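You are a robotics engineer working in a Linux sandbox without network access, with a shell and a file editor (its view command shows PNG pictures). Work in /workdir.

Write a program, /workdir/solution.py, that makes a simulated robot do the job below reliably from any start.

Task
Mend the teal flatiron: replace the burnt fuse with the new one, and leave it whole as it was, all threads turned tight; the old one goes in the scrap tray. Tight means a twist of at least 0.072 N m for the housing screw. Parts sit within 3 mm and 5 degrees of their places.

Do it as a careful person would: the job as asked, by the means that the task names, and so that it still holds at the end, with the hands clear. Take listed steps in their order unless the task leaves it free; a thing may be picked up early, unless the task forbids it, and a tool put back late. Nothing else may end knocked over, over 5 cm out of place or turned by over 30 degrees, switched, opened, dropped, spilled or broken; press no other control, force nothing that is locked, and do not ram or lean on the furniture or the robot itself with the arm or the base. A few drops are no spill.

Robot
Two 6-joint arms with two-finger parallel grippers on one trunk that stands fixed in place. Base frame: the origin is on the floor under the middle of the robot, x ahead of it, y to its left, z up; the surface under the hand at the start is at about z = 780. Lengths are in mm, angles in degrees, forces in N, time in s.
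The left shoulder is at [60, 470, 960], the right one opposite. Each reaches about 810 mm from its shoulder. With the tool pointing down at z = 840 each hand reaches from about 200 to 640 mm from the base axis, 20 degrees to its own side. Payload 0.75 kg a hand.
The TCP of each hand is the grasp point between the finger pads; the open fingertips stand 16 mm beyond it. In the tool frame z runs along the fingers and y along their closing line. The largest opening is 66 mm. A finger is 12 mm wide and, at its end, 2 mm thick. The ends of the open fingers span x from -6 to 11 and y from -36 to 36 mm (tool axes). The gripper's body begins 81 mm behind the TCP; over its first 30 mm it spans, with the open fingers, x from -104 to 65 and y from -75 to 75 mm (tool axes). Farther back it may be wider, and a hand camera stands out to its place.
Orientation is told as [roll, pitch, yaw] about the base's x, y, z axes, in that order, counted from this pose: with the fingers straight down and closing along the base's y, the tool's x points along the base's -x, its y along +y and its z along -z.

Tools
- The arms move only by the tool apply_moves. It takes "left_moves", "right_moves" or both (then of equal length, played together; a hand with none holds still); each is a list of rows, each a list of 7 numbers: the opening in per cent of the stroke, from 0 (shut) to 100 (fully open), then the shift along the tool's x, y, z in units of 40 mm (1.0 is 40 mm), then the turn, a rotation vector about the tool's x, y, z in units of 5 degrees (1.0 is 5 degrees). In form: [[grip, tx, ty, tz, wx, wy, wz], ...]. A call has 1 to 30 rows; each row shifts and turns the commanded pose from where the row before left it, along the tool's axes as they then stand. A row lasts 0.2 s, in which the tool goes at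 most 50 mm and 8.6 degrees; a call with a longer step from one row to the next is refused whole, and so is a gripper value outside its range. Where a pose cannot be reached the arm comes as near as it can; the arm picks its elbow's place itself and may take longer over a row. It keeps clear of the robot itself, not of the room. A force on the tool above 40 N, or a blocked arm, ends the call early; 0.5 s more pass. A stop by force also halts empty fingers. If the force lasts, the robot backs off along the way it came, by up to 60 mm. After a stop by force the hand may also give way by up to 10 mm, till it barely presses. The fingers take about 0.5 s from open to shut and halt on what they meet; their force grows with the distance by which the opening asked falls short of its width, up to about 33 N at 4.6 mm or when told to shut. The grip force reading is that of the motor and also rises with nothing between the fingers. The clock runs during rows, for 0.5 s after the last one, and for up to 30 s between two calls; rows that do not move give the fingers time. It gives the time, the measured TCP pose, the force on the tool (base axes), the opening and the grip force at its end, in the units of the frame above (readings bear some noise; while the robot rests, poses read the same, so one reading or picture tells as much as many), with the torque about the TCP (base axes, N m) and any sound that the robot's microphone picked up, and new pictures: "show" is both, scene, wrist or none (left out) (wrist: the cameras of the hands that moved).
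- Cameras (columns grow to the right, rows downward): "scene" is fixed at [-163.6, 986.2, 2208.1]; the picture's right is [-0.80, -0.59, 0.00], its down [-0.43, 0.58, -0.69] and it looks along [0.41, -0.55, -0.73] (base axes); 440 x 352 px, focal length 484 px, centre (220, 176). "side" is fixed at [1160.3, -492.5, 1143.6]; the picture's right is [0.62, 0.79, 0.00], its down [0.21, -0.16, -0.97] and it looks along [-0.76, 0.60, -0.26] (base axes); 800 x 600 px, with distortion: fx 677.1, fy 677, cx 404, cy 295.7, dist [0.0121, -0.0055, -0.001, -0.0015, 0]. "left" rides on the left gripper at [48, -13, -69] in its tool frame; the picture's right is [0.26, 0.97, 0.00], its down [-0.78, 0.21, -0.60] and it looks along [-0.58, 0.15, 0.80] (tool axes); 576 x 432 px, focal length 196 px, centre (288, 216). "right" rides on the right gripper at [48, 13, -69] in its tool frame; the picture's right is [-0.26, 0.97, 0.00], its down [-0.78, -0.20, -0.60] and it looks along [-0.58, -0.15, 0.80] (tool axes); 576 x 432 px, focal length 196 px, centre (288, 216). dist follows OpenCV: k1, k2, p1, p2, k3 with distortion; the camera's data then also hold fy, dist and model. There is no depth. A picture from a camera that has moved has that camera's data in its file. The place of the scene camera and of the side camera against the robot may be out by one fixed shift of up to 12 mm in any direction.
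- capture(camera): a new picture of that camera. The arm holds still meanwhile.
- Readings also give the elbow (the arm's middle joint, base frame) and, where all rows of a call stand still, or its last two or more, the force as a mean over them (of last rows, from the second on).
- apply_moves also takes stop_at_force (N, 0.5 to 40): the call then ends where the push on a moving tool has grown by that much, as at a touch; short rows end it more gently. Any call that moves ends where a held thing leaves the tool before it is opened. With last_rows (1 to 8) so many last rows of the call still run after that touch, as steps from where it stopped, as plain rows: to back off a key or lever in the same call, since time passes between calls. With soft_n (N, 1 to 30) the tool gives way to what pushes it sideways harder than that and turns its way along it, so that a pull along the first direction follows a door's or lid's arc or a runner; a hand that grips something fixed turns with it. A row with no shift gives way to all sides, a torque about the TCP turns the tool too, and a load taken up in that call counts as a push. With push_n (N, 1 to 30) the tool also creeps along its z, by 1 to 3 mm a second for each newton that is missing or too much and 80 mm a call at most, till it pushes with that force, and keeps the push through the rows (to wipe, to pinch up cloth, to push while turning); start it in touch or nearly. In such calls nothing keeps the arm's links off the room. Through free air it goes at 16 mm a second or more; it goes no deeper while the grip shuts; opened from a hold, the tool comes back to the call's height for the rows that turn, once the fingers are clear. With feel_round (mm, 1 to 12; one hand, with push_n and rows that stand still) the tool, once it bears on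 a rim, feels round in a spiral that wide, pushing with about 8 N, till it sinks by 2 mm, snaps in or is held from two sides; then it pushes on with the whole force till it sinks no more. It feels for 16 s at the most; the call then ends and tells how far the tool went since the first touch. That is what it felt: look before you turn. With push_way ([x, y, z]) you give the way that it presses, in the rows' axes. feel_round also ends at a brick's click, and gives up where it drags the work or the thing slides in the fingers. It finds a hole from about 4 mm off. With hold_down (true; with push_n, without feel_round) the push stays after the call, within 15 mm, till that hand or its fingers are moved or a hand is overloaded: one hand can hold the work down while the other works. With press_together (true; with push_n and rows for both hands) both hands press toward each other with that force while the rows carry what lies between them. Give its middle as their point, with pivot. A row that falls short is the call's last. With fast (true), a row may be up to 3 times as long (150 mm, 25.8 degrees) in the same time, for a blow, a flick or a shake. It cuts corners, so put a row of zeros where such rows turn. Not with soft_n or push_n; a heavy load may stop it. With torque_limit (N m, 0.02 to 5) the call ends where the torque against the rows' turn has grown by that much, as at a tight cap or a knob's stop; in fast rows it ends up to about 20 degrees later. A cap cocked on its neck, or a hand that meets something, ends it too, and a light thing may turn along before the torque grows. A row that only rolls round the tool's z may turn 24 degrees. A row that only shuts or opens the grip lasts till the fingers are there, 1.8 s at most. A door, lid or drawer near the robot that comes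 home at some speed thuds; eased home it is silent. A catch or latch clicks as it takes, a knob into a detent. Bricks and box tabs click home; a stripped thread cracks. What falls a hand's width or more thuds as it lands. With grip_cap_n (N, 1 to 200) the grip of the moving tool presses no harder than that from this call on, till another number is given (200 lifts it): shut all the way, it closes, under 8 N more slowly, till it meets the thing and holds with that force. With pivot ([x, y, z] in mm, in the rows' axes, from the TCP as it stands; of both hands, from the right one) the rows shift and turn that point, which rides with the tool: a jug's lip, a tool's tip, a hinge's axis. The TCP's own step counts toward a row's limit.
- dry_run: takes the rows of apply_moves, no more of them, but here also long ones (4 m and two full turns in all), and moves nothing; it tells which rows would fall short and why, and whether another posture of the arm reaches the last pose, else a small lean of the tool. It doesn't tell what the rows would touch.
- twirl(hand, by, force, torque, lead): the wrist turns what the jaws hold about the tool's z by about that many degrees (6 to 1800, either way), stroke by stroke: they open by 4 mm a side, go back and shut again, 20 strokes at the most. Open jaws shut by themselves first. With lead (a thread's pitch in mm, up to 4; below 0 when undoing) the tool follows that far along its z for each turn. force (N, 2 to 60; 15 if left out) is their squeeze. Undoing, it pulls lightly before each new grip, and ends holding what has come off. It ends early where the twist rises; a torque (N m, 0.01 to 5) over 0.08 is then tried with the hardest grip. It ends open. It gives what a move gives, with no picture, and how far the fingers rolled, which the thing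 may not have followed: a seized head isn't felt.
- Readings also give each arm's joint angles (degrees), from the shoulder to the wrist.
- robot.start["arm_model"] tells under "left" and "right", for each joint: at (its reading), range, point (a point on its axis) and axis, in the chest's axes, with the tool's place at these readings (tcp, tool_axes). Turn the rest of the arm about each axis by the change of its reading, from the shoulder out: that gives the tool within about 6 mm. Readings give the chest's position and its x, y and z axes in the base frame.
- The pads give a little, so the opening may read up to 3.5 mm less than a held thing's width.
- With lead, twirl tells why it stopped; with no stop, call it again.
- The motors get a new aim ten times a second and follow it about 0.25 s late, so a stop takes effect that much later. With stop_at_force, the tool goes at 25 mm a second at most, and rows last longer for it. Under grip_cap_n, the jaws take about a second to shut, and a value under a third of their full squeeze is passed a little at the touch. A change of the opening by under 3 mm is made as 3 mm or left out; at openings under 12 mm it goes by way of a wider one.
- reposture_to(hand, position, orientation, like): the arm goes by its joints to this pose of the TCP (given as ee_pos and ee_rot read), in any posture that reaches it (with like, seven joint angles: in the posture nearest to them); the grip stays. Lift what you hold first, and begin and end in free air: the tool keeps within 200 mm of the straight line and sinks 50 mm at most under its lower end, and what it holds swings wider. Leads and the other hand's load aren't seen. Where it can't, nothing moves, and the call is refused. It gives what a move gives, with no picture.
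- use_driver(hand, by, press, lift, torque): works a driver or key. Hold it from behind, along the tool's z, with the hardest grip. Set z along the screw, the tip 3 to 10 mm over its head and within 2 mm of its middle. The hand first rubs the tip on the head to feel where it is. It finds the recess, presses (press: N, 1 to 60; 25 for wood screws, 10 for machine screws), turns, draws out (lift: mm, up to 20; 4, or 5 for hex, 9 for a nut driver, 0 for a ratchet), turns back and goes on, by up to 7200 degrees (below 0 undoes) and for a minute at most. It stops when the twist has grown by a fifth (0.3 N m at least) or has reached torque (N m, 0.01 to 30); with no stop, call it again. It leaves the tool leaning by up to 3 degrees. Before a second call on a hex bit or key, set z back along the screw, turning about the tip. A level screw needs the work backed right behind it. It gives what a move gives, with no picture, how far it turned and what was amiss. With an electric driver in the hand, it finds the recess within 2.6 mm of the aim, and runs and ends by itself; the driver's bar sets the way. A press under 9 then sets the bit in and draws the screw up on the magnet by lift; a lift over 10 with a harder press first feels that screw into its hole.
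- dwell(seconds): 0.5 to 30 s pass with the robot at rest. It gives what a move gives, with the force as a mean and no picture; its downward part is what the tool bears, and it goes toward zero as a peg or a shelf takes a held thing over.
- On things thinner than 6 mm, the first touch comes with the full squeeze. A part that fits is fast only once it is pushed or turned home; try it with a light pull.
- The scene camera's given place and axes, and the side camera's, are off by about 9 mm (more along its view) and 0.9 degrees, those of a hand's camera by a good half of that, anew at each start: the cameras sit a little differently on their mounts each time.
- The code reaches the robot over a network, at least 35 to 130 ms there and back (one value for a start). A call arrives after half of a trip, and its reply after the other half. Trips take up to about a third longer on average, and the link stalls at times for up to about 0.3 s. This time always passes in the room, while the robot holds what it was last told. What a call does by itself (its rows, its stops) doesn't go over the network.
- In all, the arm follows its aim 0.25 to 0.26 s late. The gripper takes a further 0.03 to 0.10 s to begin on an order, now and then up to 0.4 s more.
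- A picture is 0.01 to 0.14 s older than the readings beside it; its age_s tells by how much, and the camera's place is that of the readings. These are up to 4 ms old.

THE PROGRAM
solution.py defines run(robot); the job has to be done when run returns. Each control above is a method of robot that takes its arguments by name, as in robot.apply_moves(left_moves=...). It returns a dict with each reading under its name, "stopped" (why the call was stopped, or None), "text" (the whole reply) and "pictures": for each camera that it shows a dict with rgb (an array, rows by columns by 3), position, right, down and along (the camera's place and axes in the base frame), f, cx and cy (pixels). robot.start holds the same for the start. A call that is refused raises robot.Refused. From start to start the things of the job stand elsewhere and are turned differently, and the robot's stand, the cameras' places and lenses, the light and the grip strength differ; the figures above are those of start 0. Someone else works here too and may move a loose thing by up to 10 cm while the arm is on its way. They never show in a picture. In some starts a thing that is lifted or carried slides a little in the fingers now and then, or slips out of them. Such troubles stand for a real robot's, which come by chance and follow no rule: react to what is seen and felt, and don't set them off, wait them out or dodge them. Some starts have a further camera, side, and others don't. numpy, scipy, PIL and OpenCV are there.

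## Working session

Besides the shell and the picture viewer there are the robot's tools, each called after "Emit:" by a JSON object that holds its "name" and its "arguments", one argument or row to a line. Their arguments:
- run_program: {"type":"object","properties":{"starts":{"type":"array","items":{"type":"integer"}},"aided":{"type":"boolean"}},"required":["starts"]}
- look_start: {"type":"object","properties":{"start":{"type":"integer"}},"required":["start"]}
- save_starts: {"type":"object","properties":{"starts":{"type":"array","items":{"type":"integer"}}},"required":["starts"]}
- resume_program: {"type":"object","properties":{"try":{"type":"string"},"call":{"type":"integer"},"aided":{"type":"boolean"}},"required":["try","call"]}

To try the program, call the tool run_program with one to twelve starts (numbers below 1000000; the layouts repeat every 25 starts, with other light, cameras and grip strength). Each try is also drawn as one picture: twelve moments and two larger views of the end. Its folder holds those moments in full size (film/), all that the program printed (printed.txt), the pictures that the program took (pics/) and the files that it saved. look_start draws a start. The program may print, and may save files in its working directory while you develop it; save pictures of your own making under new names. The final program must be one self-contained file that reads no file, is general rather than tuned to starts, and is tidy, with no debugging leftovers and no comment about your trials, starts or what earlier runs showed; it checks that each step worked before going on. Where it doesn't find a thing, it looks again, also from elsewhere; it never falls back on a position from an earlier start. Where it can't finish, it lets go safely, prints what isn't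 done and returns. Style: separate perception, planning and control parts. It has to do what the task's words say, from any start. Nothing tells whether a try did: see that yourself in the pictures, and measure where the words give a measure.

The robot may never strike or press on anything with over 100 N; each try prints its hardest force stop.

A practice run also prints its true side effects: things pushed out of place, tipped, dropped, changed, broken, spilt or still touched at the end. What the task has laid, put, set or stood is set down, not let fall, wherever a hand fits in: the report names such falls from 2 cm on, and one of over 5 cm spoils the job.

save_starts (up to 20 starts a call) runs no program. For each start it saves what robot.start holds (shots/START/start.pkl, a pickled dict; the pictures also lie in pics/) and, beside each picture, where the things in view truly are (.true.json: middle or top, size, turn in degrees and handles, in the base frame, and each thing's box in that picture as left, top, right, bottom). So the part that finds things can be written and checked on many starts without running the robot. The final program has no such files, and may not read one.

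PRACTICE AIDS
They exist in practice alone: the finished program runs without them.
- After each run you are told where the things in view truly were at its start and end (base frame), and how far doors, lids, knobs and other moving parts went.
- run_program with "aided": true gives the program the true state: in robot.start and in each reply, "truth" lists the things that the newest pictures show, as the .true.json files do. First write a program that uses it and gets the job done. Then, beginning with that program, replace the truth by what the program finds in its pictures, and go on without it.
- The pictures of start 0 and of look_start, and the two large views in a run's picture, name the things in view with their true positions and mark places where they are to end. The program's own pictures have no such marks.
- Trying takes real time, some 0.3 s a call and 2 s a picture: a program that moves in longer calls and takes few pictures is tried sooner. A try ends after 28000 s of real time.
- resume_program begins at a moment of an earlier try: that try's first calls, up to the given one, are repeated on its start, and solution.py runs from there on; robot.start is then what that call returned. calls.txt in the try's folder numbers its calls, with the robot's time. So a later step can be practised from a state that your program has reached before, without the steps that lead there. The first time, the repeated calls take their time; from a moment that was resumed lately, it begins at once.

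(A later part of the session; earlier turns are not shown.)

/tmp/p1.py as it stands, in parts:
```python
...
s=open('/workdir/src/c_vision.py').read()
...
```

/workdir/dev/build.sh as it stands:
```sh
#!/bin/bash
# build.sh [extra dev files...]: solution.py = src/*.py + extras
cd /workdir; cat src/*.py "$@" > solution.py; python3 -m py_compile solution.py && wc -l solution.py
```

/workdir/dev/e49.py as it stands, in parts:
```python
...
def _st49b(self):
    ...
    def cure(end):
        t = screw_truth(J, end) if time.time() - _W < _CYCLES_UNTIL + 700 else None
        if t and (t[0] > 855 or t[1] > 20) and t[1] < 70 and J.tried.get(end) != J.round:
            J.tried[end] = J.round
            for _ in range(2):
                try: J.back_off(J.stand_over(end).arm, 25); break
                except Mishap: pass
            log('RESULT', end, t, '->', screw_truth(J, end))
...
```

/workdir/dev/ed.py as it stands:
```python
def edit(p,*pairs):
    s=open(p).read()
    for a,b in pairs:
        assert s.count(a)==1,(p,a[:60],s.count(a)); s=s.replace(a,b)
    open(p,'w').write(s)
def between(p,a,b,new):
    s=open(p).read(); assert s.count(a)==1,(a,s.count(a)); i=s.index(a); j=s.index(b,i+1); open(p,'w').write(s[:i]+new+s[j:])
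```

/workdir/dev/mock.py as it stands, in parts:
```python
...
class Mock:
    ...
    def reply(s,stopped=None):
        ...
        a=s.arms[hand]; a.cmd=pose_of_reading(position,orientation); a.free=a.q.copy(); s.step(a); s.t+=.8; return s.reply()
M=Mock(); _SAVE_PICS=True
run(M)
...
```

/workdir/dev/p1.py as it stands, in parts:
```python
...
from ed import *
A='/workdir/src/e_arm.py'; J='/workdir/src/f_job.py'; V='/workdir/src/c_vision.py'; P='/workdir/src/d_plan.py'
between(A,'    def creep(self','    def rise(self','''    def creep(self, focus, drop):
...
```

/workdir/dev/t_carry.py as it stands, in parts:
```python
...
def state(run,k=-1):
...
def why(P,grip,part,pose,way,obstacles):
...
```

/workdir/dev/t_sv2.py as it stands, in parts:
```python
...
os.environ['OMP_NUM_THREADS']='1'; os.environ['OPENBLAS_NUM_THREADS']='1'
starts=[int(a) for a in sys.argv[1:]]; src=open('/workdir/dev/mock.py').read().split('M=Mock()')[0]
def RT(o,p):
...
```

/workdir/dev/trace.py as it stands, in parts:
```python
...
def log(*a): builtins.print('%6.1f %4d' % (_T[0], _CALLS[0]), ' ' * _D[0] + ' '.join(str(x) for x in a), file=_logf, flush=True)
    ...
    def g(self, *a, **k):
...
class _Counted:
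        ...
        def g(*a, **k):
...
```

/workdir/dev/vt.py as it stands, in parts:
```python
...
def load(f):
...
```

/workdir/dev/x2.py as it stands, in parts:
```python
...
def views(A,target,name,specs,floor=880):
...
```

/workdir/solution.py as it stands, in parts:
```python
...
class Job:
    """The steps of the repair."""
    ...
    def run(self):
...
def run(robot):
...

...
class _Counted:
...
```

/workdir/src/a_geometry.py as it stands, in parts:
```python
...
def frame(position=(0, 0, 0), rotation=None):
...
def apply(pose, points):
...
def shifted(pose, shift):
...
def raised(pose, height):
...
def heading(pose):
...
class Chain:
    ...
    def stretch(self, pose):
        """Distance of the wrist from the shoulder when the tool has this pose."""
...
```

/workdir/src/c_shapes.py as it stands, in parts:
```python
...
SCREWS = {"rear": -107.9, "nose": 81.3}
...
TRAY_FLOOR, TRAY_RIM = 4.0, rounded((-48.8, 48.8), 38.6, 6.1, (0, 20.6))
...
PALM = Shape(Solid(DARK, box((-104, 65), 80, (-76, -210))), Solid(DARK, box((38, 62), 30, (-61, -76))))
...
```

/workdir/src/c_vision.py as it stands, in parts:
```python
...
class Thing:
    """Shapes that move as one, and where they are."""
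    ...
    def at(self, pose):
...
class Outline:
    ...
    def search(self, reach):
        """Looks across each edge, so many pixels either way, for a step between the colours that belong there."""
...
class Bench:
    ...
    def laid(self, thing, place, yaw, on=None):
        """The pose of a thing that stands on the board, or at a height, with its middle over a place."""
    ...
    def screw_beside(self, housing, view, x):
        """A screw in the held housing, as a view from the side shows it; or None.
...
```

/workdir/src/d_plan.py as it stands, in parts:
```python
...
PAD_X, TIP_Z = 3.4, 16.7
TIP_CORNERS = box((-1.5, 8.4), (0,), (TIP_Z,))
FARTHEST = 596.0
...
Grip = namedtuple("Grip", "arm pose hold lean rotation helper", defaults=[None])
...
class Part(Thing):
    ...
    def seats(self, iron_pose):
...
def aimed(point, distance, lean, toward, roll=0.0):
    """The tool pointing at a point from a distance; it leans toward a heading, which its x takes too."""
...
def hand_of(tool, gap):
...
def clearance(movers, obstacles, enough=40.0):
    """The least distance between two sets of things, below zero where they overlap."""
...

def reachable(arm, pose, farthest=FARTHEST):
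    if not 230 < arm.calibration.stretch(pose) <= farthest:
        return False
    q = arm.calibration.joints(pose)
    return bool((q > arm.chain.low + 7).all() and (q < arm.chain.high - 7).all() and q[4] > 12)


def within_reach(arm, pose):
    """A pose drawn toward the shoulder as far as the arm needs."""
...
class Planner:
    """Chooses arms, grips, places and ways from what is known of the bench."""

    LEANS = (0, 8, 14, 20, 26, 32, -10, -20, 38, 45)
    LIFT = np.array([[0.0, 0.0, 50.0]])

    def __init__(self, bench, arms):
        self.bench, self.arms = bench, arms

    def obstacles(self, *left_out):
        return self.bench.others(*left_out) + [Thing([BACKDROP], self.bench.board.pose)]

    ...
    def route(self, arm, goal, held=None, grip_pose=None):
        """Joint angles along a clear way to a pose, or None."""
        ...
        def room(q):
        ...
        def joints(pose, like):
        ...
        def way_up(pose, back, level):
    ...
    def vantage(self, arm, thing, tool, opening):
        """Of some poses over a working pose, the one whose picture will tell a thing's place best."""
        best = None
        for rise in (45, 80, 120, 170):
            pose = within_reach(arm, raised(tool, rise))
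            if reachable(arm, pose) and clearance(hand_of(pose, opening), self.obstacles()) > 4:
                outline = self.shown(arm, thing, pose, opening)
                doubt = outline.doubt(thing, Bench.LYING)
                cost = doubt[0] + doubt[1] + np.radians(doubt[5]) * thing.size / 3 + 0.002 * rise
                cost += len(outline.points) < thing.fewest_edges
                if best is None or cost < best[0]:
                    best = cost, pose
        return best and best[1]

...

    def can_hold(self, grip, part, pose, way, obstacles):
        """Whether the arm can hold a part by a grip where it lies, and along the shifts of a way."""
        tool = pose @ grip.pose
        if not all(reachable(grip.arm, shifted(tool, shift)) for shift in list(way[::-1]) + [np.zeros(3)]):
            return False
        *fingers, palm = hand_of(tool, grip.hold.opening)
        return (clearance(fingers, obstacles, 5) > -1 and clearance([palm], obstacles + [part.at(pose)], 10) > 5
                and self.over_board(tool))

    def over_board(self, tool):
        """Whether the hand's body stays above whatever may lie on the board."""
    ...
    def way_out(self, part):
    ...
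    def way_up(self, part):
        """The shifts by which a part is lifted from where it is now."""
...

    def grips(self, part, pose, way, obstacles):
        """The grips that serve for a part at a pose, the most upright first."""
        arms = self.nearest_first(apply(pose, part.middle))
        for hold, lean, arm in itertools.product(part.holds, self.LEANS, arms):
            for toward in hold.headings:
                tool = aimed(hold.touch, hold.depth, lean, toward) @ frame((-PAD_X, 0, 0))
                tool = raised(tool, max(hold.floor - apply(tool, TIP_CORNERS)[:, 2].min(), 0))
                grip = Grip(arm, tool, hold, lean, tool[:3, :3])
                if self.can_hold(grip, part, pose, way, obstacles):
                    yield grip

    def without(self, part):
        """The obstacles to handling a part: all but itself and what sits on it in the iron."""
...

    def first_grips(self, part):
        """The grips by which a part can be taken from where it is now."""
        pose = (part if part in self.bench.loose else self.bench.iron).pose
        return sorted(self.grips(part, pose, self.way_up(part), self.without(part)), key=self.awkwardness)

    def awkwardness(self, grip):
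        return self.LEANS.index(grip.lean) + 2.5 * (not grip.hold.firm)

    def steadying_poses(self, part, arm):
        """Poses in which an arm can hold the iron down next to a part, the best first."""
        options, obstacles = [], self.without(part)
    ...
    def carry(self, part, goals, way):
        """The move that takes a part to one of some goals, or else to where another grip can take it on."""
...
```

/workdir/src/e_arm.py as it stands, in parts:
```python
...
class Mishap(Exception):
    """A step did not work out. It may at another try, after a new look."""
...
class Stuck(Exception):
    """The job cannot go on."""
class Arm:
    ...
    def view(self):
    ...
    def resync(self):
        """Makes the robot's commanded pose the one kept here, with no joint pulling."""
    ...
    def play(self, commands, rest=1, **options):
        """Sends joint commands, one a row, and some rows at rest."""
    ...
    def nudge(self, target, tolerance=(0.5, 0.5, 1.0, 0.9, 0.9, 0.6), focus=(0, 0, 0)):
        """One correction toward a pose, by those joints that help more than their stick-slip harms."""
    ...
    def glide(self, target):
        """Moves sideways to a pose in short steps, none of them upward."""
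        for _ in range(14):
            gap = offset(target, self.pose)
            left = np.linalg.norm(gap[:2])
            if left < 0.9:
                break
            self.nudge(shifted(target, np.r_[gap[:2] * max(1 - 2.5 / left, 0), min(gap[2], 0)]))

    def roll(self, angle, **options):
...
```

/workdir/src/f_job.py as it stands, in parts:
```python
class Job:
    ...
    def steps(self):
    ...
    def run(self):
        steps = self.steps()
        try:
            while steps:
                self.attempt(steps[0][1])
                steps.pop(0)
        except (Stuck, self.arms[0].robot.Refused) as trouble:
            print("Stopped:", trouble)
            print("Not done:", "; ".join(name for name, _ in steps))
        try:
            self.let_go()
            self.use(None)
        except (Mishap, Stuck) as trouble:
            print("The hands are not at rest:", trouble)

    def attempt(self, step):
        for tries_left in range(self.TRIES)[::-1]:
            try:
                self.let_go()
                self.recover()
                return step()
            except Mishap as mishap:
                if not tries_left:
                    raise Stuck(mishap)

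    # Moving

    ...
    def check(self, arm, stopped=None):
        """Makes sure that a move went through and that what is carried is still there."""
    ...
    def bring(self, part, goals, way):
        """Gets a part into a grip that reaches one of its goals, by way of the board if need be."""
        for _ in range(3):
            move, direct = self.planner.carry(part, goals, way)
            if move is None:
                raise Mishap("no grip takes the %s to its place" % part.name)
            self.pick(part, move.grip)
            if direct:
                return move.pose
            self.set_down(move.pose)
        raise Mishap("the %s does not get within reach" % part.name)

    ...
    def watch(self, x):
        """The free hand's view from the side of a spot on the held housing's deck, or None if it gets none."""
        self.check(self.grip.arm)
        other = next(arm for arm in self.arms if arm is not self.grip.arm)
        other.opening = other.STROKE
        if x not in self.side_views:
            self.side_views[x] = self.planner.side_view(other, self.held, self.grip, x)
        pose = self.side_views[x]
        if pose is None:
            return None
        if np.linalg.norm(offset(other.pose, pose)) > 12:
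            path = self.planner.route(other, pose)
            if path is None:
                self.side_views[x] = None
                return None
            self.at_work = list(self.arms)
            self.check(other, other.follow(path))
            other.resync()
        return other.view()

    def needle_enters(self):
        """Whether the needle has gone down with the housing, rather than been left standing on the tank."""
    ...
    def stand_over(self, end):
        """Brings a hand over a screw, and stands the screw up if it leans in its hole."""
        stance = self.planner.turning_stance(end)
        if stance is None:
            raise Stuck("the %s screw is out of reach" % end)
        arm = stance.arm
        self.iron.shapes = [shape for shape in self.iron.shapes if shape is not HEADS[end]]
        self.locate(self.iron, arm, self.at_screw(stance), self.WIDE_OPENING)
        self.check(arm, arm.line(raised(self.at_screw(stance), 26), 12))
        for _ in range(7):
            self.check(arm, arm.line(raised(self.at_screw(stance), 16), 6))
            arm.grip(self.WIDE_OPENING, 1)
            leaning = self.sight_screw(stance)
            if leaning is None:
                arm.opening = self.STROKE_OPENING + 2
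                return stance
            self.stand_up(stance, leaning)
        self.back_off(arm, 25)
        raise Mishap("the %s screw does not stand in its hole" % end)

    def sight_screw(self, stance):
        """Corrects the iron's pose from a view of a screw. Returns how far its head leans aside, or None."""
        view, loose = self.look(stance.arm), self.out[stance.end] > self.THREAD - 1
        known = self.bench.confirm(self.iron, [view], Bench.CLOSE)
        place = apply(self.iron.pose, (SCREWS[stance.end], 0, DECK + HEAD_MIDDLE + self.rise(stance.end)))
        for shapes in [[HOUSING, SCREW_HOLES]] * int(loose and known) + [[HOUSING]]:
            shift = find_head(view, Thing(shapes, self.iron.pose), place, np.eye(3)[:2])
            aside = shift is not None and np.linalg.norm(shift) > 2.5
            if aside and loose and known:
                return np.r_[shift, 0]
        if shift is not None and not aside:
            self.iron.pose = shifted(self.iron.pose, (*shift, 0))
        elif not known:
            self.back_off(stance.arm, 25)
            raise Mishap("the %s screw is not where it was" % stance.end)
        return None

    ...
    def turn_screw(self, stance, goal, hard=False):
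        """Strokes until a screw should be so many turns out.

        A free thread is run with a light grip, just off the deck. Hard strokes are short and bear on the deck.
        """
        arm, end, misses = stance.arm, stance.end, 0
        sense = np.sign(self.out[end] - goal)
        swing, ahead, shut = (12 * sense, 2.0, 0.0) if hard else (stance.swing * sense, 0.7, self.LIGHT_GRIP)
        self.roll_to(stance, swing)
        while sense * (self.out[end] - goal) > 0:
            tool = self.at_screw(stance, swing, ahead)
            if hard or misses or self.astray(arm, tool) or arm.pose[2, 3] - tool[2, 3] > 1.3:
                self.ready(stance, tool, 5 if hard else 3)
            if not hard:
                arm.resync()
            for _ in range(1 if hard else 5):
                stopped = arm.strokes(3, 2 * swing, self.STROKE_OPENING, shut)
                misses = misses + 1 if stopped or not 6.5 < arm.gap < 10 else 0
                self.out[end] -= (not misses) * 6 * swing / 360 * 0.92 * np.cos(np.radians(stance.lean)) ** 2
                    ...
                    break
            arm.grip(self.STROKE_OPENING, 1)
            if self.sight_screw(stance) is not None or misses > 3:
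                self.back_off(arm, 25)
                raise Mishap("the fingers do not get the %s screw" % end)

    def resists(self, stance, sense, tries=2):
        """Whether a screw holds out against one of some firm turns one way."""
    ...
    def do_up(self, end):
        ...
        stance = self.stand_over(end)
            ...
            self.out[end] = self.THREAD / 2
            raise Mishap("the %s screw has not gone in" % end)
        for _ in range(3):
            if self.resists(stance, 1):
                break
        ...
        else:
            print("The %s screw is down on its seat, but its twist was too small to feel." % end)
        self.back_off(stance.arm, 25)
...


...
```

```bash
cd /workdir; show(){ f=runs/064_start$1/log.txt; n=$(grep -n "\*\* Mishap the $2" $f | head -1 | cut -d: -f1); echo "--- $1 $2"; sed -n "$((n-$3)),$((n+$4))p" $f | grep "strokes\|\*\*\|resists\|stands_out\|turn_screw\|VIEW\|head\|stand_up\|glide\|==" | sed 's/| needle.*//; s/| soleplate.*//; s/F\[.*gap/gap/; s/\[3,[-0-9.]*,13.50,5.50\]//; s/in tool.*//' | cut -c8-120; }; show 202 "fingers do not get the nose" 22 40; show 217 "fingers do not get the nose" 14 40; show 208 "fingers do not get the nose" 14 40;  show 208 "fingers do not get the rear" 24 20; show 208 "housing does not" 14 30
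```

```text
--- 202 fingers do not get the nose
 266  head [1.4 3.2] 
 277  <strokes  [352.3  69.8 868.6]  gap 4.7 
 279  VIEW 41 left screw [356, -122, 850] y91.0 t0| screw [353, 67, 852] y73.0 t0
 279  head [1.7 3.5] 
 286  <strokes  [350.3  68.8 869.2]  gap 4.0 
 288  VIEW 42 left screw [354, 67, 852] y106.0 t0
 288  head [1.4 2.6] 
 290  ** Mishap the fingers do not get the nose screw
 290 == undo the nose screw wall 907
 293   VIEW 43 left 
 297  VIEW 44 left 
 297  head [ 0.2 -0.4] 
 297 >turn_screw stance(left nose lean 16 to 0 sw 22.5) 7.35
 312  <strokes  [352.1  74.5 868.5]  gap 7.7 
 313  <strokes  [352.3  74.5 869. ]  gap 7.7 
 314  <strokes  [353.1  74.6 869. ]  gap 7.9 
 316  VIEW 45 left screw [356, -122, 850] y90.0 t0| screw [355, 67, 853] y108.0 t0
 316  head [1.7 2.9] 
 326  <strokes  [352.5  71.9 868.3]  gap 7.4 
 327  <strokes  [352.4  70.  869.7]  gap 4.1 
 329  VIEW 46 left screw [356, 67, 853] y-51.0 t0
 329  head [1.4 2.6] 
 340  <strokes  [352.7  73.7 868.1]  gap 7.9 
--- 217 fingers do not get the nose
 236  VIEW 37 left screw [458, 214, 855] y-73.0 t0
 236  head [-0.1 -0.7] 
 241  <strokes  [461.  213.9 865.8]  gap 7.8 
 242  <strokes  [461.  213.6 866.2]  gap 8.1 
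 243  <strokes  [460.9 213.6 866.4]  gap 8.1 
 244  <strokes  [463.9 215.4 866.8]  gap 8.3 
 246  VIEW 38 left screw [456, 25, 850] y90.0 t0| screw [459, 215, 855] y139.0 t21
 246  head [2.9 2. ] 
 248  ** Mishap the fingers do not get the nose screw
 248 == undo the nose screw wall 897
 251   VIEW 39 left 
 255  VIEW 40 left 
 255  head [3.2 2.6] 
 255  >stand_up stance(left nose lean 16 to 0 sw 22.5) [3.2 2.6 0. ]
 278   <glide [462.9 215.2 865.5] e[-0.7  0.1 -0.   0.5  0.5 -0.1] gap 7.8 
 287  VIEW 41 left screw [456, 24, 850] y90.0 t0| screw [456, 213, 855] y135.0 t0
 287  head [-0.1 -0.1] 
 287  head [-0.1 -0.4] 
 287 >turn_screw stance(left nose lean 16 to 0 sw 22.5) 7.35
 300  <strokes  [459.8 213.9 866. ]  gap 7.8 
 301  <strokes  [460.  213.6 866.7]  gap 7.8 
 302  <strokes  [460.4 213.7 866.9]  gap 8.1 
 304  VIEW 42 left screw [456, 25, 850] y90.0 t0| screw [457, 213, 855] y30.0 t0
 304  head [-0.4 -1. ] 
 304  head [-0.4 -1. ] 
--- 208 fingers do not get the nose
 241  head [ 0.2 -0.7] 
 245  <strokes  [503.8 222.3 864.5]  gap 8.0 
 246  <strokes  [503.6 222.5 864.6]  gap 8.0 
 247  <strokes  [503.5 222.4 864.9]  gap 8.0 
 248  <strokes  [505.5 223.7 865.1]  gap 8.0 
 249  <strokes  [505.3 223.7 865.6]  gap 8.0 
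 251  VIEW 38 left screw [509, 215, 855] y145.0 t18
 251  head [1.7 2.3] 
 253  ** Mishap the fingers do not get the nose screw
 253 == undo the nose screw wall 1006
 256   VIEW 39 left screw [508, 215, 855] y144.0 t17
 260  VIEW 40 left 
 260  head [1.4 2.3] 
 260  >stand_up stance(left nose lean 16 to 0 sw 22.5) [1.4 2.3 0. ]
 285   <glide [506.6 225.6 862.9] e[ 0.4  0.5 -0.6  0.3  0.1  0.1] gap 8.6 
 294  VIEW 41 left screw [505, 25, 850] y90.0 t0| screw [507, 214, 855] y123.0 t0
 294  head [ 0.2 -0.1] 
 294  head [ 0.2 -0.1] 
 294 >turn_screw stance(left nose lean 16 to 0 sw 22.5) 7.35
 308  <strokes  [503.9 223.4 864.8]  gap 8.0 
 309  <strokes  [504.  222.8 864.9]  gap 8.0 
 311  VIEW 42 left screw [505, 25, 850] y89.0 t0| screw [508, 214, 855] y125.0 t0
 311  head [ 0.2 -0.4] 
 311  head [ 0.2 -0.4] 
--- 208 fingers do not get the rear
 420  <strokes  [503.2  28.4 864.7]  gap 5.6 
 422  VIEW 52 right screw [505, 32, 851] y-15.0 t0| screw [505, 221, 855] y119.0 t0
 422  head [ 0.2 -0.7] 
 428  <strokes  [501.8  24.8 865.9]  gap 6.4 
 430  VIEW 53 right screw [505, 32, 851] y71.0 t0
 430  head [ 0.2 -0.7] 
 438  <strokes  [500.7  27.4 865.6]  gap 6.0 
 440  VIEW 54 right screw [507, 32, 851] y114.0 t0| screw [504, 221, 855] y120.0 t0
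 440  head [-0.1 -1. ] 
 442  ** Mishap the fingers do not get the rear screw
 442 == undo the rear screw wall 1489
 445   VIEW 55 right 
 449  VIEW 56 right 
 449  head [0.2 0.2] 
 449 >turn_screw stance(right rear lean 38 to 150 sw 14) 0.61
 461  <strokes [3,-24.00,13.50,0.00] [499.4  27.9 861.9]  gap 7.6 
 463  VIEW 57 right screw [507, 32, 851] y133.0 t0
 463  head [ 0.5 -0.7] 
--- 208 housing does notsed: invalid option -- '1'
Usage: sed [OPTION]... {script-only-if-no-other-script} [input-file]...

  -n, --quiet, --silent
                 suppress automatic printing of pattern space
      --debug
                 annotate program execution
  -e script, --expression=script
                 add the script to the commands to be executed
  -f script-file, --file=script-file
                 add the contents of script-file to the commands to be executed
  --follow-symlinks
                 follow symlinks when processing in place
  -i[SUFFIX], --in-place[=SUFFIX]
                 edit files in place (makes backup if SUFFIX supplied)
  -l N, --line-length=N
                 specify the desired line-wrap length for the 'l' command
  --posix
                 disable all GNU extensions.
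  -E, -r, --regexp-extended
                 use extended regular expressions in the script
                 (for portability use POSIX -E).
  -s, --separate
                 consider files as separate rather than as a single,
                 continuous long stream.
      --sandbox
                 operate in sandbox mode (disable e/r/w commands).
  -u, --unbuffered
                 load minimal amounts of data from the input files and flush
                 the output buffers more often
  -z, --null-data
                 separate lines by NUL characters
      --help     display this help and exit
      --version  output version information and exit

If no -e, --expression, -f, or --file option is given, then the first
non-option argument is taken as the sed script to interpret.  All
remaining arguments are names of input files; if no input files are
specified, then the standard input is read.

GNU sed home page: <https://www.gnu.org/software/sed/>.
General help using GNU software: <https://www.gnu.org/gethelp/>.
```

```bash
cd /workdir; cat > /tmp/hd.py <<'E'
import re,glob,pickle,numpy as np
for d in sorted(glob.glob('/workdir/runs/06[234]_*')):
    L=open(d+'/log.txt').read().splitlines(); D=pickle.load(open(d+'/views.pkl','rb'))[1]; end=None; out=[]; n=0
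    for i,l in enumerate(L):
        m=re.search(r'>stand_over (\w+)',l)
        if m: end=m.group(1)
        elif '==' in l: end=None
        m=re.search(r'VIEW (\d+)',l)
        if m: k=int(m.group(1))
        m=re.search(r'sight iron (q\S+ n\d+) d \[(.*?)\]',l)
        if m: sg=m.group(1), [float(x) for x in m.group(2).split()][:2]
        m=re.search(r' head \[(.*?)\]',l)
        if m and end:
            n+=1; s=np.array([float(x) for x in m.group(1).split()])
            if np.linalg.norm(s)>2.5:
                T=[t for t in D[k]['truth'] if t['name']=='housing screw']
                T=sorted(T,key=lambda t:t['centre'][1]*(1 if end=='rear' else -1))[:1]
                if not T or (T[0].get('tilt') or 0)<4: out.append('v%d%s z%s %s %s d%s'%(k,end[0],T and round(T[0]['centre'][2]),s,*sg))
    if out: print(d[-12:],n,'; '.join(out[:7]),len(out))
E
python3 /tmp/hd.py | cut -c1-480
```

```text
062_start130 43 v35n z852 [1.7 2. ] q0.60 n117 d[-0.2, -1.3]; v36n z852 [1.7 2.9] q0.64 n111 d[0.1, -1.1]; v37n z852 [1.7 3.2] q0.62 n115 d[-0.5, -0.1]; v38n z852 [1.4 2.6] q0.58 n115 d[-0.3, 1.0]; v39n z853 [1.4 3.8] q0.60 n116 d[-1.1, 0.1]; v40n z853 [1.7 3.5] q0.58 n116 d[0.0, 1.0] 6
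062_start133 47 v35n z852 [1.7 2.6] q0.63 n103 d[0.2, -2.3]; v36n z853 [1.7 3.2] q0.61 n102 d[-0.9, -1.1]; v37n z853 [2.  3.8] q0.65 n104 d[-1.3, 0.1]; v38n z853 [5.6 9.8] q0.59 n68 d[0.4, -5.5]; v42n z853 [1.4 2.3] q0.60 n101 d[-0.0, -2.8] 5
062_start147 51 v35n z851 [1.4 2.6] q0.64 n108 d[0.3, -2.2]; v36n z851 [1.7 2.3] q0.62 n109 d[-0.9, 0.9]; v37n z851 [1.4 2.6] q0.62 n109 d[-0.5, 0.1]; v38n z851 [1.4 2.6] q0.64 n110 d[0.1, -0.5]; v46r z850 [-0.1  3.2] q0.69 n149 d[-0.5, 3.5] 5
062_start166 56 v35n z851 [1.7 2.6] q0.71 n93 d[0.1, -2.9]; v36n z851 [1.7 3.2] q0.69 n84 d[0.0, -0.9] 2
063_start180 51 v42r z850 [-1.  -2.5] q0.86 n89 d[-0.3, 1.1] 1
063_start191 97 v124n z850 [-2.5  4.7] q0.55 n62 d[-2.2, -2.7] 1
063_start198 119 v40n z855 [1.1 2.9] q0.67 n95 d[-0.7, -2.0] 1
064_start202 33 v38n z852 [2.  2.9] q0.70 n92 d[0.1, -2.4]; v39n z852 [1.7 3.8] q0.69 n83 d[-0.9, 0.5]; v40n z852 [1.4 3.2] q0.67 n87 d[-0.5, 1.7]; v41n z852 [1.7 3.5] q0.65 n88 d[-0.7, 0.2]; v42n z852 [1.4 2.6] q0.66 n88 d[0.7, 1.1]; v45n z853 [1.7 2.9] q0.70 n91 d[-0.4, -2.8]; v46n z853 [1.4 2.6] q0.68 n88 d[-0.0, -0.3] 9
064_start205 71 v116n z850 [-1.9  4.1] q0.58 n66 d[-1.7, -1.2] 1
```

```bash
cd /workdir; cat > dev/e50.py <<'E'
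exec(open('/workdir/dev/ed.py').read())
edit('/workdir/src/f_job.py',
('''            except Mishap as mishap:
                if not tries_left:
                    raise Stuck(mishap)
''','''            except Mishap as mishap:
                if not tries_left:
                    raise Stuck(mishap)
                print("  Once more, as", mishap)
'''),
('''            while steps:
                self.attempt(steps[0][1])
''','''            while steps:
                print("Next:", steps[0][0])
                self.attempt(steps[0][1])
'''),
('''        """The free hand's view from the side of a spot on the held housing's deck, or None if it gets none."""
        self.check(self.grip.arm)
        other = next(arm for arm in self.arms if arm is not self.grip.arm)
''','''        """The free hand's view from the side of a spot on the held housing's deck, or None if it gets none.

        The loaded arm may slip on after a move, so its place is read anew right before the picture.
        """
        holder = self.grip.arm
        self.check(holder)
        other = next(arm for arm in self.arms if arm is not holder)
'''),
('''            other.resync()
        return other.view()
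''','''            other.resync()
        self.check(holder, holder.play([]))
        return other.view()
'''),
('''            aside = shift is not None and np.linalg.norm(shift) > 2.5
''','''            aside = shift is not None and np.linalg.norm(shift) > (2.5 if loose else 5.0)
'''),
('''        A free thread is run with a light grip, just off the deck. Hard strokes are short and bear on the deck.
        """''','''        A free thread is run with a light grip, just off the deck. Hard strokes are short and bear on the deck.
        Near the seat, fingers that keep slipping off mean that the head turns in no farther.
        """'''),
('''            if self.sight_screw(stance) is not None or misses > 3:
''','''            leaning = self.sight_screw(stance)
            if misses > 3 and sense > 0 and self.out[end] < 2.5:
                return
            if misses > 3 or leaning is not None:
'''),
('''            raise Mishap("the %s screw has not gone in" % end)
''','''            raise Mishap("the %s screw has not gone in" % end)
        self.out[end] = 0.0
'''),
)
edit('/workdir/src/e_arm.py',
('''            if left < 0.9:
                break
            self.nudge(shifted(target, np.r_[gap[:2] * max(1 - 2.5 / left, 0), min(gap[2], 0)]))
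''','''            if left < 0.9 or self.nudge(shifted(target, np.r_[gap[:2] * max(1 - 2.5 / left, 0), min(gap[2], 0)])):
                break
'''))
edit('/workdir/src/d_plan.py',
('''        best = None
        for rise in (45, 80, 120, 170):
            pose = within_reach(arm, raised(tool, rise))
            if reachable(arm, pose) and clearance(hand_of(pose, opening), self.obstacles()) > 4:
''','''        best, room = None, clearance([Thing([PALM], tool)], self.obstacles(), 5) - 1
        for rise in (45, 80, 120, 170):
            pose = within_reach(arm, raised(tool, rise))
            if reachable(arm, pose) and clearance(hand_of(pose, opening), self.obstacles()) > room:
'''),
('''    def can_hold(self, grip, part, pose, way, obstacles):
        """Whether the arm can hold a part by a grip where it lies, and along the shifts of a way."""
        tool = pose @ grip.pose
        if not all(reachable(grip.arm, shifted(tool, shift)) for shift in list(way[::-1]) + [np.zeros(3)]):
            return False
        *fingers, palm = hand_of(tool, grip.hold.opening)
        return (clearance(fingers, obstacles, 5) > -1 and clearance([palm], obstacles + [part.at(pose)], 10) > 5
                and self.over_board(tool))
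''','''    def can_hold(self, grip, part, pose, way, obstacles, ease=0):
        """Whether the arm can hold a part by a grip where it lies, and along the shifts of a way.

        ease: by how many mm the margins of reach and room are cut.
        """
        tool = pose @ grip.pose
        if not all(reachable(grip.arm, shifted(tool, shift), FARTHEST + ease) for shift in [*way[::-1], np.zeros(3)]):
            return False
        *fingers, palm = hand_of(tool, grip.hold.opening)
        return (clearance(fingers, obstacles, 5) > -1 and self.over_board(raised(tool, ease))
                and clearance([palm], obstacles + [part.at(pose)], 10) > 5 - ease)
'''),
('''    def grips(self, part, pose, way, obstacles):''','''    def grips(self, part, pose, way, obstacles, ease=0):'''),
('''                if self.can_hold(grip, part, pose, way, obstacles):
                    yield grip
''','''                if self.can_hold(grip, part, pose, way, obstacles, ease):
                    yield grip
'''),
('''    def first_grips(self, part):
        """The grips by which a part can be taken from where it is now."""
        pose = (part if part in self.bench.loose else self.bench.iron).pose
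        return sorted(self.grips(part, pose, self.way_up(part), self.without(part)), key=self.awkwardness)
''','''    def first_grips(self, part):
        """The grips by which a part can be taken from where it is now. For a loose one, tight grips come last."""
        loose, found = part in self.bench.loose, {}
        pose = (part if loose else self.bench.iron).pose
        for ease in (0, 4, 8) if loose else (0,):
            grips = self.grips(part, pose, self.way_up(part), self.without(part), ease)
            for grip in sorted(grips, key=self.awkwardness):
                found.setdefault((grip.arm, grip.pose.tobytes()), grip)
        return list(found.values())
'''),
)
E
python3 dev/e50.py; cat > /tmp/t.py <<'E'
exec(open('/workdir/dev/t_carry.py').read().split("if __name__")[0])
def go(P,B,s,goals,way):
    t=time.time(); m,d=P.carry(s,goals,way); print(m and (m.grip.arm.side,m.grip.lean,m.grip.hold.width),d,'%.1fs'%(time.time()-t))
    a=m.grip.arm; v=P.vantage(a,s,s.pose@m.grip.pose,m.grip.hold.opening); print(' vantage',v is not None and v[:3,3], 'route', P.route(a,v) is not None)
    T=raised(s.pose@m.grip.pose,50); a.q=a.calibration.joints(within_reach(a,T)); a.gap=a.opening=m.grip.hold.width
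    print(' onward',P.route(a,within_reach(a,raised(m.pose,way[-1,2])@m.grip.pose),s,m.grip.pose) is not None)
V,B,parts,arms,P=state('064_start202'); s=parts['skirt']; go(P,B,s,s.seats(B.iron.pose),P.way_out(s))
V,B,parts,arms,P=state('064_start208'); s=parts['burnt fuse']; tray=B.loose[0]
go(P,B,s,[B.laid(s,tray.place,y,tray.pose[2,3]+TRAY_FLOOR) for y in heading(tray.pose)+np.arange(0,360,30)],P.LIFT)
for run,k,dz in(('064_start210',90,4.5),('064_start217',None,4)):
    V=load(run)
    if k is None: k=next(i for i in range(len(V)) if V.D[i]['call']==1178)
    v=V[k]; B=v.bench; h=next(t for t in B.loose if t.name=='housing')
    for z in (0,dz-2,dz,dz+2):
        p=h.pose; h.pose=raised(p,z); print(run,z,B.screw_beside(h,v,SCREWS['rear'])); h.pose=p
E
python3 /tmp/t.py
```

```text
('left', 0, 27.3) True 0.2s
 vantage [510.1 160.  874.6] route True
 onward True
None False 24.8sTraceback (most recent call last):
  File "/tmp/t.py", line 9, in <module>
    go(P,B,s,[B.laid(s,tray.place,y,tray.pose[2,3]+TRAY_FLOOR) for y in heading(tray.pose)+np.arange(0,360,30)],P.LIFT)
    ~~^^^^^^^^^^^^^^^^^^^^^^^^^^^^^^^^^^^^^^^^^^^^^^^^^^^^^^^^^^^^^^^^^^^^^^^^^^^^^^^^^^^^^^^^^^^^^^^^^^^^^^^^^^^^^^^^^
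  File "/tmp/t.py", line 4, in go
    a=m.grip.arm; v=P.vantage(a,s,s.pose@m.grip.pose,m.grip.hold.opening); print(' vantage',v is not None and v[:3,3], 'route', P.route(a,v) is not None)
      ^^^^^^
AttributeError: 'NoneType' object has no attribute 'grip'
```

```bash
cd /workdir; cat > /tmp/t2.py <<'E'
exec(open('/workdir/dev/t_carry.py').read().split("if __name__")[0])
V,B,parts,arms,P=state('064_start208'); s=parts['burnt fuse']; ob=P.without(s)
print([(g.arm.side,g.lean,g.hold.width) for g in P.first_grips(s)])
print('max stretch', [a.calibration.stretch(a.calibration.tool(np.r_[0,30,a.chain.crank+e,0,50,0])) for a in arms for e in (0,4,10,20)])
for arm,hold,toward in((arms[1],s.holds[1],90),(arms[0],s.holds[0],0)):
  for lean in (32,35,38,41,43,45):
    tool=aimed(hold.touch,hold.depth,lean,toward)@frame((-PAD_X,0,0)); tool=raised(tool,max(hold.floor-apply(tool,TIP_CORNERS)[:,2].min(),0)); T=s.pose@tool
    print(arm.side,lean,['%.0f'%arm.calibration.stretch(raised(T,z)) for z in (0,30,50)],'low %.0f'%(apply(T,PALM.corners)[:,2].min()-B.board.pose[2,3]),[(t.name,round(clearance([Thing([PALM],T)],[t],20))) for t in ob if clearance([Thing([PALM],T)],[t],20)<20], arm.calibration.joints(T))
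E
python3 /tmp/t2.py; sed -n 186,199p src/c_shapes.py; grep -n "def stretch" -A8 src/b_calib.py src/a_geometry.py
```

```text
[]
max stretch [np.float64(605.8415339734466), np.float64(605.4758408769666), np.float64(603.5412660647231), np.float64(596.6408060870517), np.float64(605.8453788283805), np.float64(605.4554136019913), np.float64(603.488010007584), np.float64(596.5384300547763)]
right 32 ['617', '619', '621'] low 42 [] [ 36.1  76.3  11.1  15.1  63.7 -28.9]
right 35 ['609', '610', '612'] low 38 [] [ 35.7  76.9  11.1  17.   60.6 -30.3]
right 38 ['600', '601', '603'] low 33 [] [ 35.3  69.8  26.6  20.9  50.2 -35. ]
right 41 ['592', '593', '595'] low 28 [('scrap tray', 17)] [ 35.   66.1  35.3  25.5  43.2 -39.8]
right 43 ['587', '588', '589'] low 25 [('scrap tray', 14)] [ 34.7  64.5  39.5  29.   39.5 -43.4]
right 45 ['583', '583', '584'] low 22 [('scrap tray', 10)] [ 34.5  63.3  43.   33.   36.2 -47.5]
left 32 ['616', '617', '619'] low 42 [('', 5)] [-42.9  76.3  11.2   7.1  59.1 -15.6]
left 35 ['606', '608', '609'] low 38 [('', 0)] [-43.1  76.8  11.2   8.3  55.7 -16.5]
left 38 ['597', '599', '600'] low 33 [('', -5)] [-43.3  68.   30.3  11.4  42.9 -20.2]
left 41 ['589', '590', '591'] low 28 [('', -10)] [-43.5  64.7  38.3  14.8  35.7 -23.7]
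left 43 ['584', '584', '585'] low 25 [('', -14)] [-43.7  63.2  42.3  17.5  31.5 -26.5]
left 45 ['579', '579', '580'] low 22 [('', -17)] [-43.8  62.   45.8  20.9  27.7 -29.9]
FINGER_WAIST = box((-14.3, 15.9), (3.6, 17.7), (-20,))
FINGER = Shape(
    Solid(DARK, box((-1.5, 8.4), (0.2, 1.9), (16.7,)), FINGER_WAIST, creases=False),
    Solid(DARK, FINGER_WAIST, box((-20, 21), (1, 26), (-36,)), box((-28, 28), (1, 29), (-58, -78)), crisp=False))
PALM = Shape(Solid(DARK, box((-104, 65), 80, (-76, -210))), Solid(DARK, box((38, 62), 30, (-61, -76))))

# Room that one hand leaves round the other.
OTHER_HAND = Shape(Solid(DARK, box((-12, 19), 12, (20,)), box((-44, 44), 45, (-60,))),
                   Solid(DARK, box((-122, 83), 98, (-56, -230))))

# Room that the hands stay out of without looking: behind the board, close over it while travelling, and the robot.
TRUNK = Shape(Solid(DARK, box((-200, -100), 50, (840, 1400))))
BACKDROP = Shape(Solid(DARK, box((-500, 500), (-400, -245), (-12, 260))))
ODDS_AND_ENDS = Shape(Solid(DARK, box((-500, 500), (-400, 200), (-12, 24))))
src/b_calib.py:37:    def stretch(self, pose):
src/b_calib.py-38-        return self.chain.stretch(inverse(self._foot(self.values)) @ pose)
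src/b_calib.py-39-
src/b_calib.py-40-    def joints(self, pose):
src/b_calib.py-41-        """The joint readings at which the tool truly has this pose."""
src/b_calib.py-42-        true = self.chain.solve(inverse(self._foot(self.values)) @ pose)
src/b_calib.py-43-        return true - self._errors(true - self.values[:6], self.values)
--
src/a_geometry.py:127:    def stretch(self, pose):
src/a_geometry.py-128-        """Distance of the wrist from the shoulder when the tool has this pose."""
src/a_geometry.py-129-        return np.linalg.norm(pose[:3, 3] - pose[:3, 2] * self.hand - self.shoulder)
src/a_geometry.py-130-
src/a_geometry.py-131-    def solve(self, pose):
src/a_geometry.py-132-        """Elbow-up joints for a pose; the arm is fully stretched if the pose is too far."""
src/a_geometry.py-133-        wrist = pose[:3, 3] - pose[:3, 2] * self.hand - self.shoulder
src/a_geometry.py-134-        span = np.linalg.norm(wrist)
src/a_geometry.py-135-        bend = np.arccos(np.clip((span ** 2 - self.upper ** 2 - self.fore ** 2) / (2 * self.upper * self.fore), -1, 1))
```

```bash
cd /workdir; python3 - <<'E'
exec(open('/workdir/dev/ed.py').read())
edit('/workdir/src/d_plan.py',
('self.over_board(raised(tool, ease))','self.over_board(raised(tool, 2 * ease))'),
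('for ease in (0, 4, 8) if loose','for ease in (0, 3, 6) if loose'),
('-10, -20, 38, 45)','-10, -20, 38, 41, 45)'),
('        ease: by how many mm the margins of reach and room are cut.\n','        ease: how much is cut from the margins of reach and room, in mm.\n'))
E
python3 /tmp/t.py
```

```text
('left', 0, 27.3) True 0.2s
 vantage [510.1 160.  874.6] route True
 onward True
None False 30.9s
Traceback (most recent call last):
  File "/tmp/t.py", line 9, in <module>
    go(P,B,s,[B.laid(s,tray.place,y,tray.pose[2,3]+TRAY_FLOOR) for y in heading(tray.pose)+np.arange(0,360,30)],P.LIFT)
    ~~^^^^^^^^^^^^^^^^^^^^^^^^^^^^^^^^^^^^^^^^^^^^^^^^^^^^^^^^^^^^^^^^^^^^^^^^^^^^^^^^^^^^^^^^^^^^^^^^^^^^^^^^^^^^^^^^^
  File "/tmp/t.py", line 4, in go
    a=m.grip.arm; v=P.vantage(a,s,s.pose@m.grip.pose,m.grip.hold.opening); print(' vantage',v is not None and v[:3,3], 'route', P.route(a,v) is not None)
      ^^^^^^
AttributeError: 'NoneType' object has no attribute 'grip'
```

```bash
cd /workdir; cat > /tmp/t2.py <<'E'
exec(open('/workdir/dev/t_carry.py').read().split("if __name__")[0])
V,B,parts,arms,P=state('064_start208'); s=parts['burnt fuse']; ob=P.without(s)
G=P.first_grips(s); print([(g.arm.side,g.lean,g.hold.width) for g in G])
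arm,hold=arms[1],s.holds[1]; tray=B.loose[0]
goals=[B.laid(s,tray.place,y,tray.pose[2,3]+TRAY_FLOOR) for y in heading(tray.pose)+np.arange(0,360,30)]
for lean in (38,41,45):
    tool=aimed(hold.touch,hold.depth,lean,90)@frame((-PAD_X,0,0)); tool=raised(tool,max(hold.floor-apply(tool,TIP_CORNERS)[:,2].min(),0)); T=s.pose@tool
    *f,palm=hand_of(T,hold.opening); g=Grip(arm,tool,hold,lean,tool[:3,:3])
    print(lean,reachable(arm,T,602),reachable(arm,raised(T,50),602),clearance(f,ob,5),P.over_board(raised(T,12)),clearance([palm],ob+[s],10),[why(P,g,s,x,P.LIFT,ob) for x in goals[:2]+goals[-3:]])
E
python3 /tmp/t2.py
```

```text
[]
38 False False 5 True 10 ['OK', 'palm:heel rest -16.6', 'OK', 'OK', 'OK']
41 False True 5 True 10 ['OK', 'palm:heel rest -17.4', 'OK', 'OK', 'reach448 q5 -32']
45 False True 5 True 9.868260342000983 ['low', 'palm:heel rest -18.3,low', 'low', 'low', 'reach437 q5 -91,low']
```

```bash
cd /workdir; python3 - <<'E'
exec(open('/workdir/dev/ed.py').read())
edit('/workdir/src/d_plan.py',
('def reachable(arm, pose, farthest=FARTHEST):','def reachable(arm, pose, farthest=FARTHEST, spare=7.0):'),
('(q > arm.chain.low + 7).all() and (q < arm.chain.high - 7).all()','(q > arm.chain.low + spare).all() and (q < arm.chain.high - spare).all()'),
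('''        if not all(reachable(grip.arm, shifted(tool, shift), FARTHEST + ease) for shift in [*way[::-1], np.zeros(3)]):
''','''        if not all(reachable(grip.arm, shifted(tool, shift), FARTHEST + ease, 7 - 0.7 * ease)
                   for shift in [*way[::-1], np.zeros(3)]):
'''),
('        ease: how much is cut from the margins of reach and room, in mm.\n','        ease: how much is cut from the margins of reach and room.\n'))
E
sed -i '1a import sys' /tmp/t.py; echo 'print(arms[0].chain.low,arms[0].chain.high)' >> /tmp/t.py; python3 /tmp/t.py
```

```text
('left', 0, 27.3) True 0.1s
 vantage [510.1 160.  874.6] route True
 onward True
('right', 41, 11.5) True 0.0s
 vantage [601.7  -8.8 888.5] route True
 onward True
064_start210 0 ScrewView(height=np.float64(7.349429822963251), error=array([-0. , -2.1,  0.7]), upset=np.float64(5.900000000000045))
064_start210 2.5 ScrewView(height=np.float64(13.51748529001522), error=array([ 0. , -2.1,  4.4]), upset=np.float64(0.2999999999999723))
064_start210 4.5 ScrewView(height=np.float64(13.583059381770449), error=array([ 0. , -2.1,  2.4]), upset=np.float64(0.2999999999999723))
064_start210 6.5 ScrewView(height=np.float64(13.645633390457307), error=array([ 0. , -2. ,  0.5]), upset=np.float64(0.2999999999999723))
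064_start217 0 ScrewView(height=np.float64(6.816181273125884), error=array([-0. , -0.3,  0.2]), upset=np.float64(6.2000000000000455))
064_start217 2 ScrewView(height=np.float64(12.8283581143642), error=array([-0. , -0.2,  4.2]), upset=np.float64(0.20000000000003126))
064_start217 4 ScrewView(height=np.float64(12.925367612034202), error=array([-0. , -0.1,  2.3]), upset=np.float64(0.20000000000003126))
064_start217 6 ScrewView(height=np.float64(12.974620249276018), error=array([-0. , -0.1,  0.3]), upset=np.float64(0.20000000000003126))
[-175. -104.    2. -175. -105. -175.] [175.  70. 178. 175. 126. 175.]
```

```bash
cd /workdir; python3 - <<'E'
exec(open('/workdir/dev/ed.py').read())
edit('/workdir/src/d_plan.py',
('clearance([Thing([PALM], tool)], self.obstacles(), 5) - 1\n','max(clearance([Thing([PALM], tool)], self.obstacles(), 5) - 1, -2)\n'))
edit('/workdir/src/f_job.py',
('''        for _ in range(3):
            if self.resists(stance, 1):''','''        for _ in range(2):
            if self.resists(stance, 1):'''),
('''        for _ in range(3):
            self.turn_screw(stance, self.out[end] - 1.0, hard=True)''','''        for _ in range(2):
            self.turn_screw(stance, self.out[end] - 1.0, hard=True)'''),
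('''                print("Next:", steps[0][0])
''','''                self.report(steps[0][0])
'''),
('''                print("  Once more, as", mishap)
''','''                self.report("once more: %s" % mishap)

    def report(self, news):
        print("%5.0f s  %s" % (max(arm.reply["time_s"] for arm in self.arms), news))
'''),
('''            print("The %s screw is down on its seat, but its twist was too small to feel." % end)''',
 '''            self.report("the %s screw is down on its seat, but its twist was too small to feel" % end)'''),
('''        steps = self.steps()
        try:''','''        steps, refused = self.steps(), self.arms[0].robot.Refused
        try:'''),
('except (Stuck, self.arms[0].robot.Refused) as trouble:','except (Stuck, refused) as trouble:'),
('except (Mishap, Stuck) as trouble:','except (Mishap, Stuck, refused) as trouble:'),
)
E
bash dev/build.sh; python3 -m pyflakes solution.py 2>&1 | head; python3 -c "import ast;ast.parse(open('solution.py').read())"; awk 'length>120' solution.py | wc -l; diff -r bak/11 src | grep '^[<>]' | cut -c1-150; tail -5 solution.py; wc -l solution.py
```

```text
2534 solution.py
python3.13: No module named pyflakes
0
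< def reachable(arm, pose, farthest=FARTHEST):
> def reachable(arm, pose, farthest=FARTHEST, spare=7.0):
<     return bool((q > arm.chain.low + 7).all() and (q < arm.chain.high - 7).all() and q[4] > 12)
>     return bool((q > arm.chain.low + spare).all() and (q < arm.chain.high - spare).all() and q[4] > 12)
<     LEANS = (0, 8, 14, 20, 26, 32, -10, -20, 38, 45)
>     LEANS = (0, 8, 14, 20, 26, 32, -10, -20, 38, 41, 45)
<         best = None
>         best, room = None, max(clearance([Thing([PALM], tool)], self.obstacles(), 5) - 1, -2)
<             if reachable(arm, pose) and clearance(hand_of(pose, opening), self.obstacles()) > 4:
>             if reachable(arm, pose) and clearance(hand_of(pose, opening), self.obstacles()) > room:
<     def can_hold(self, grip, part, pose, way, obstacles):
<         """Whether the arm can hold a part by a grip where it lies, and along the shifts of a way."""
>     def can_hold(self, grip, part, pose, way, obstacles, ease=0):
>         """Whether the arm can hold a part by a grip where it lies, and along the shifts of a way.
> 
>         ease: how much is cut from the margins of reach and room.
>         """
<         if not all(reachable(grip.arm, shifted(tool, shift)) for shift in list(way[::-1]) + [np.zeros(3)]):
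>         if not all(reachable(grip.arm, shifted(tool, shift), FARTHEST + ease, 7 - 0.7 * ease)
>                    for shift in [*way[::-1], np.zeros(3)]):
<         return (clearance(fingers, obstacles, 5) > -1 and clearance([palm], obstacles + [part.at(pose)], 10) > 5
<                 and self.over_board(tool))
>         return (clearance(fingers, obstacles, 5) > -1 and self.over_board(raised(tool, 2 * ease))
>                 and clearance([palm], obstacles + [part.at(pose)], 10) > 5 - ease)
<     def grips(self, part, pose, way, obstacles):
>     def grips(self, part, pose, way, obstacles, ease=0):
<                 if self.can_hold(grip, part, pose, way, obstacles):
>                 if self.can_hold(grip, part, pose, way, obstacles, ease):
<         """The grips by which a part can be taken from where it is now."""
<         pose = (part if part in self.bench.loose else self.bench.iron).pose
<         return sorted(self.grips(part, pose, self.way_up(part), self.without(part)), key=self.awkwardness)
>         """The grips by which a part can be taken from where it is now. For a loose one, tight grips come last."""
>         loose, found = part in self.bench.loose, {}
>         pose = (part if loose else self.bench.iron).pose
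>         for ease in (0, 3, 6) if loose else (0,):
>             grips = self.grips(part, pose, self.way_up(part), self.without(part), ease)
>             for grip in sorted(grips, key=self.awkwardness):
>                 found.setdefault((grip.arm, grip.pose.tobytes()), grip)
>         return list(found.values())
<             if left < 0.9:
>             if left < 0.9 or self.nudge(shifted(target, np.r_[gap[:2] * max(1 - 2.5 / left, 0), min(gap[2], 0)])):
<             self.nudge(shifted(target, np.r_[gap[:2] * max(1 - 2.5 / left, 0), min(gap[2], 0)]))
<         steps = self.steps()
>         steps, refused = self.steps(), self.arms[0].robot.Refused
>                 self.report(steps[0][0])
<         except (Stuck, self.arms[0].robot.Refused) as trouble:
>         except (Stuck, refused) as trouble:
<         except (Mishap, Stuck) as trouble:
>         except (Mishap, Stuck, refused) as trouble:
>                 self.report("once more: %s" % mishap)
> 
>     def report(self, news):
>         print("%5.0f s  %s" % (max(arm.reply["time_s"] for arm in self.arms), news))
<         """The free hand's view from the side of a spot on the held housing's deck, or None if it gets none."""
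<         self.check(self.grip.arm)
<         other = next(arm for arm in self.arms if arm is not self.grip.arm)
>         """The free hand's view from the side of a spot on the held housing's deck, or None if it gets none.
> 
>         The loaded arm may slip on after a move, so its place is read anew right before the picture.
>         """
>         holder = self.grip.arm
>         self.check(holder)
>         other = next(arm for arm in self.arms if arm is not holder)
>         self.check(holder, holder.play([]))
<             aside = shift is not None and np.linalg.norm(shift) > 2.5
>             aside = shift is not None and np.linalg.norm(shift) > (2.5 if loose else 5.0)
>         Near the seat, fingers that keep slipping off mean that the head turns in no farther.
<             if self.sight_screw(stance) is not None or misses > 3:
>             leaning = self.sight_screw(stance)
>             if misses > 3 and sense > 0 and self.out[end] < 2.5:
>                 return
>             if misses > 3 or leaning is not None:
<         for _ in range(3):
>         self.out[end] = 0.0
>         for _ in range(2):
<         for _ in range(3):
>         for _ in range(2):
<             print("The %s screw is down on its seat, but its twist was too small to feel." % end)
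>             self.report("the %s screw is down on its seat, but its twist was too small to feel" % end)
    return [np.sqrt(k) * np.array([np.cos(2.4 * k), np.sin(2.4 * k), 0]) for k in range(count)]


def run(robot):
    Job(robot).run()
2534 solution.py
```

```bash
cd /workdir; cat dev/mk2.sh; cat > /tmp/smoke.py <<'E'
import sys; sys.argv=['','6']
src=open('/workdir/dev/mock.py').read().split('M=Mock()')[0]; exec(src); M=Mock(); J=_J[0]=Job(_Counted(M))
J.report('hello'); J.steps=lambda:[('a',lambda:None),('b',lambda:(_ for _ in ()).throw(Mishap('x')))]; J.use=lambda a:None; J.run()
a=J.arms[0]; print(a.play([]))
E
mkdir -p /tmp/sm; cd /tmp/sm; timeout 60 python3 /tmp/smoke.py 2>&1 | tail -14; cd /workdir; bash dev/build.sh; mkdir -p bak/12; cp src/* bak/12/; cp solution.py bak/solution_12.py; grep -c "trace" solution.py
```

```text
#!/bin/bash
# mock runs, two at a time; prints a digest
cd /workdir; printf '%s\n' "$@" | xargs -P2 -I{} sh -c 'timeout 900 python3 dev/mock.py {} > /tmp/m_$(echo {} | cut -d" " -f1) 2>&1'
for a in "$@"; do n=${a%% *}; echo "--- $a"; cut -c1-200 /tmp/m_$n | tail -8; grep -e '== end' -e '\*\*' -e 'MOCK [oesuj]' mock/$n/log.txt | cut -c1-230 | sed 's/np.float64//g;s/: True//g' | tail -${TAIL:-12}; done
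    0 s  hello
    0 s  a
    0 s  b
    0 s  once more: x
    0 s  once more: x
    0 s  once more: x
    0 s  once more: x
    0 s  once more: x
    0 s  once more: x
    0 s  once more: x
Stopped: x
Not done: b
None
2534 solution.py
0
```

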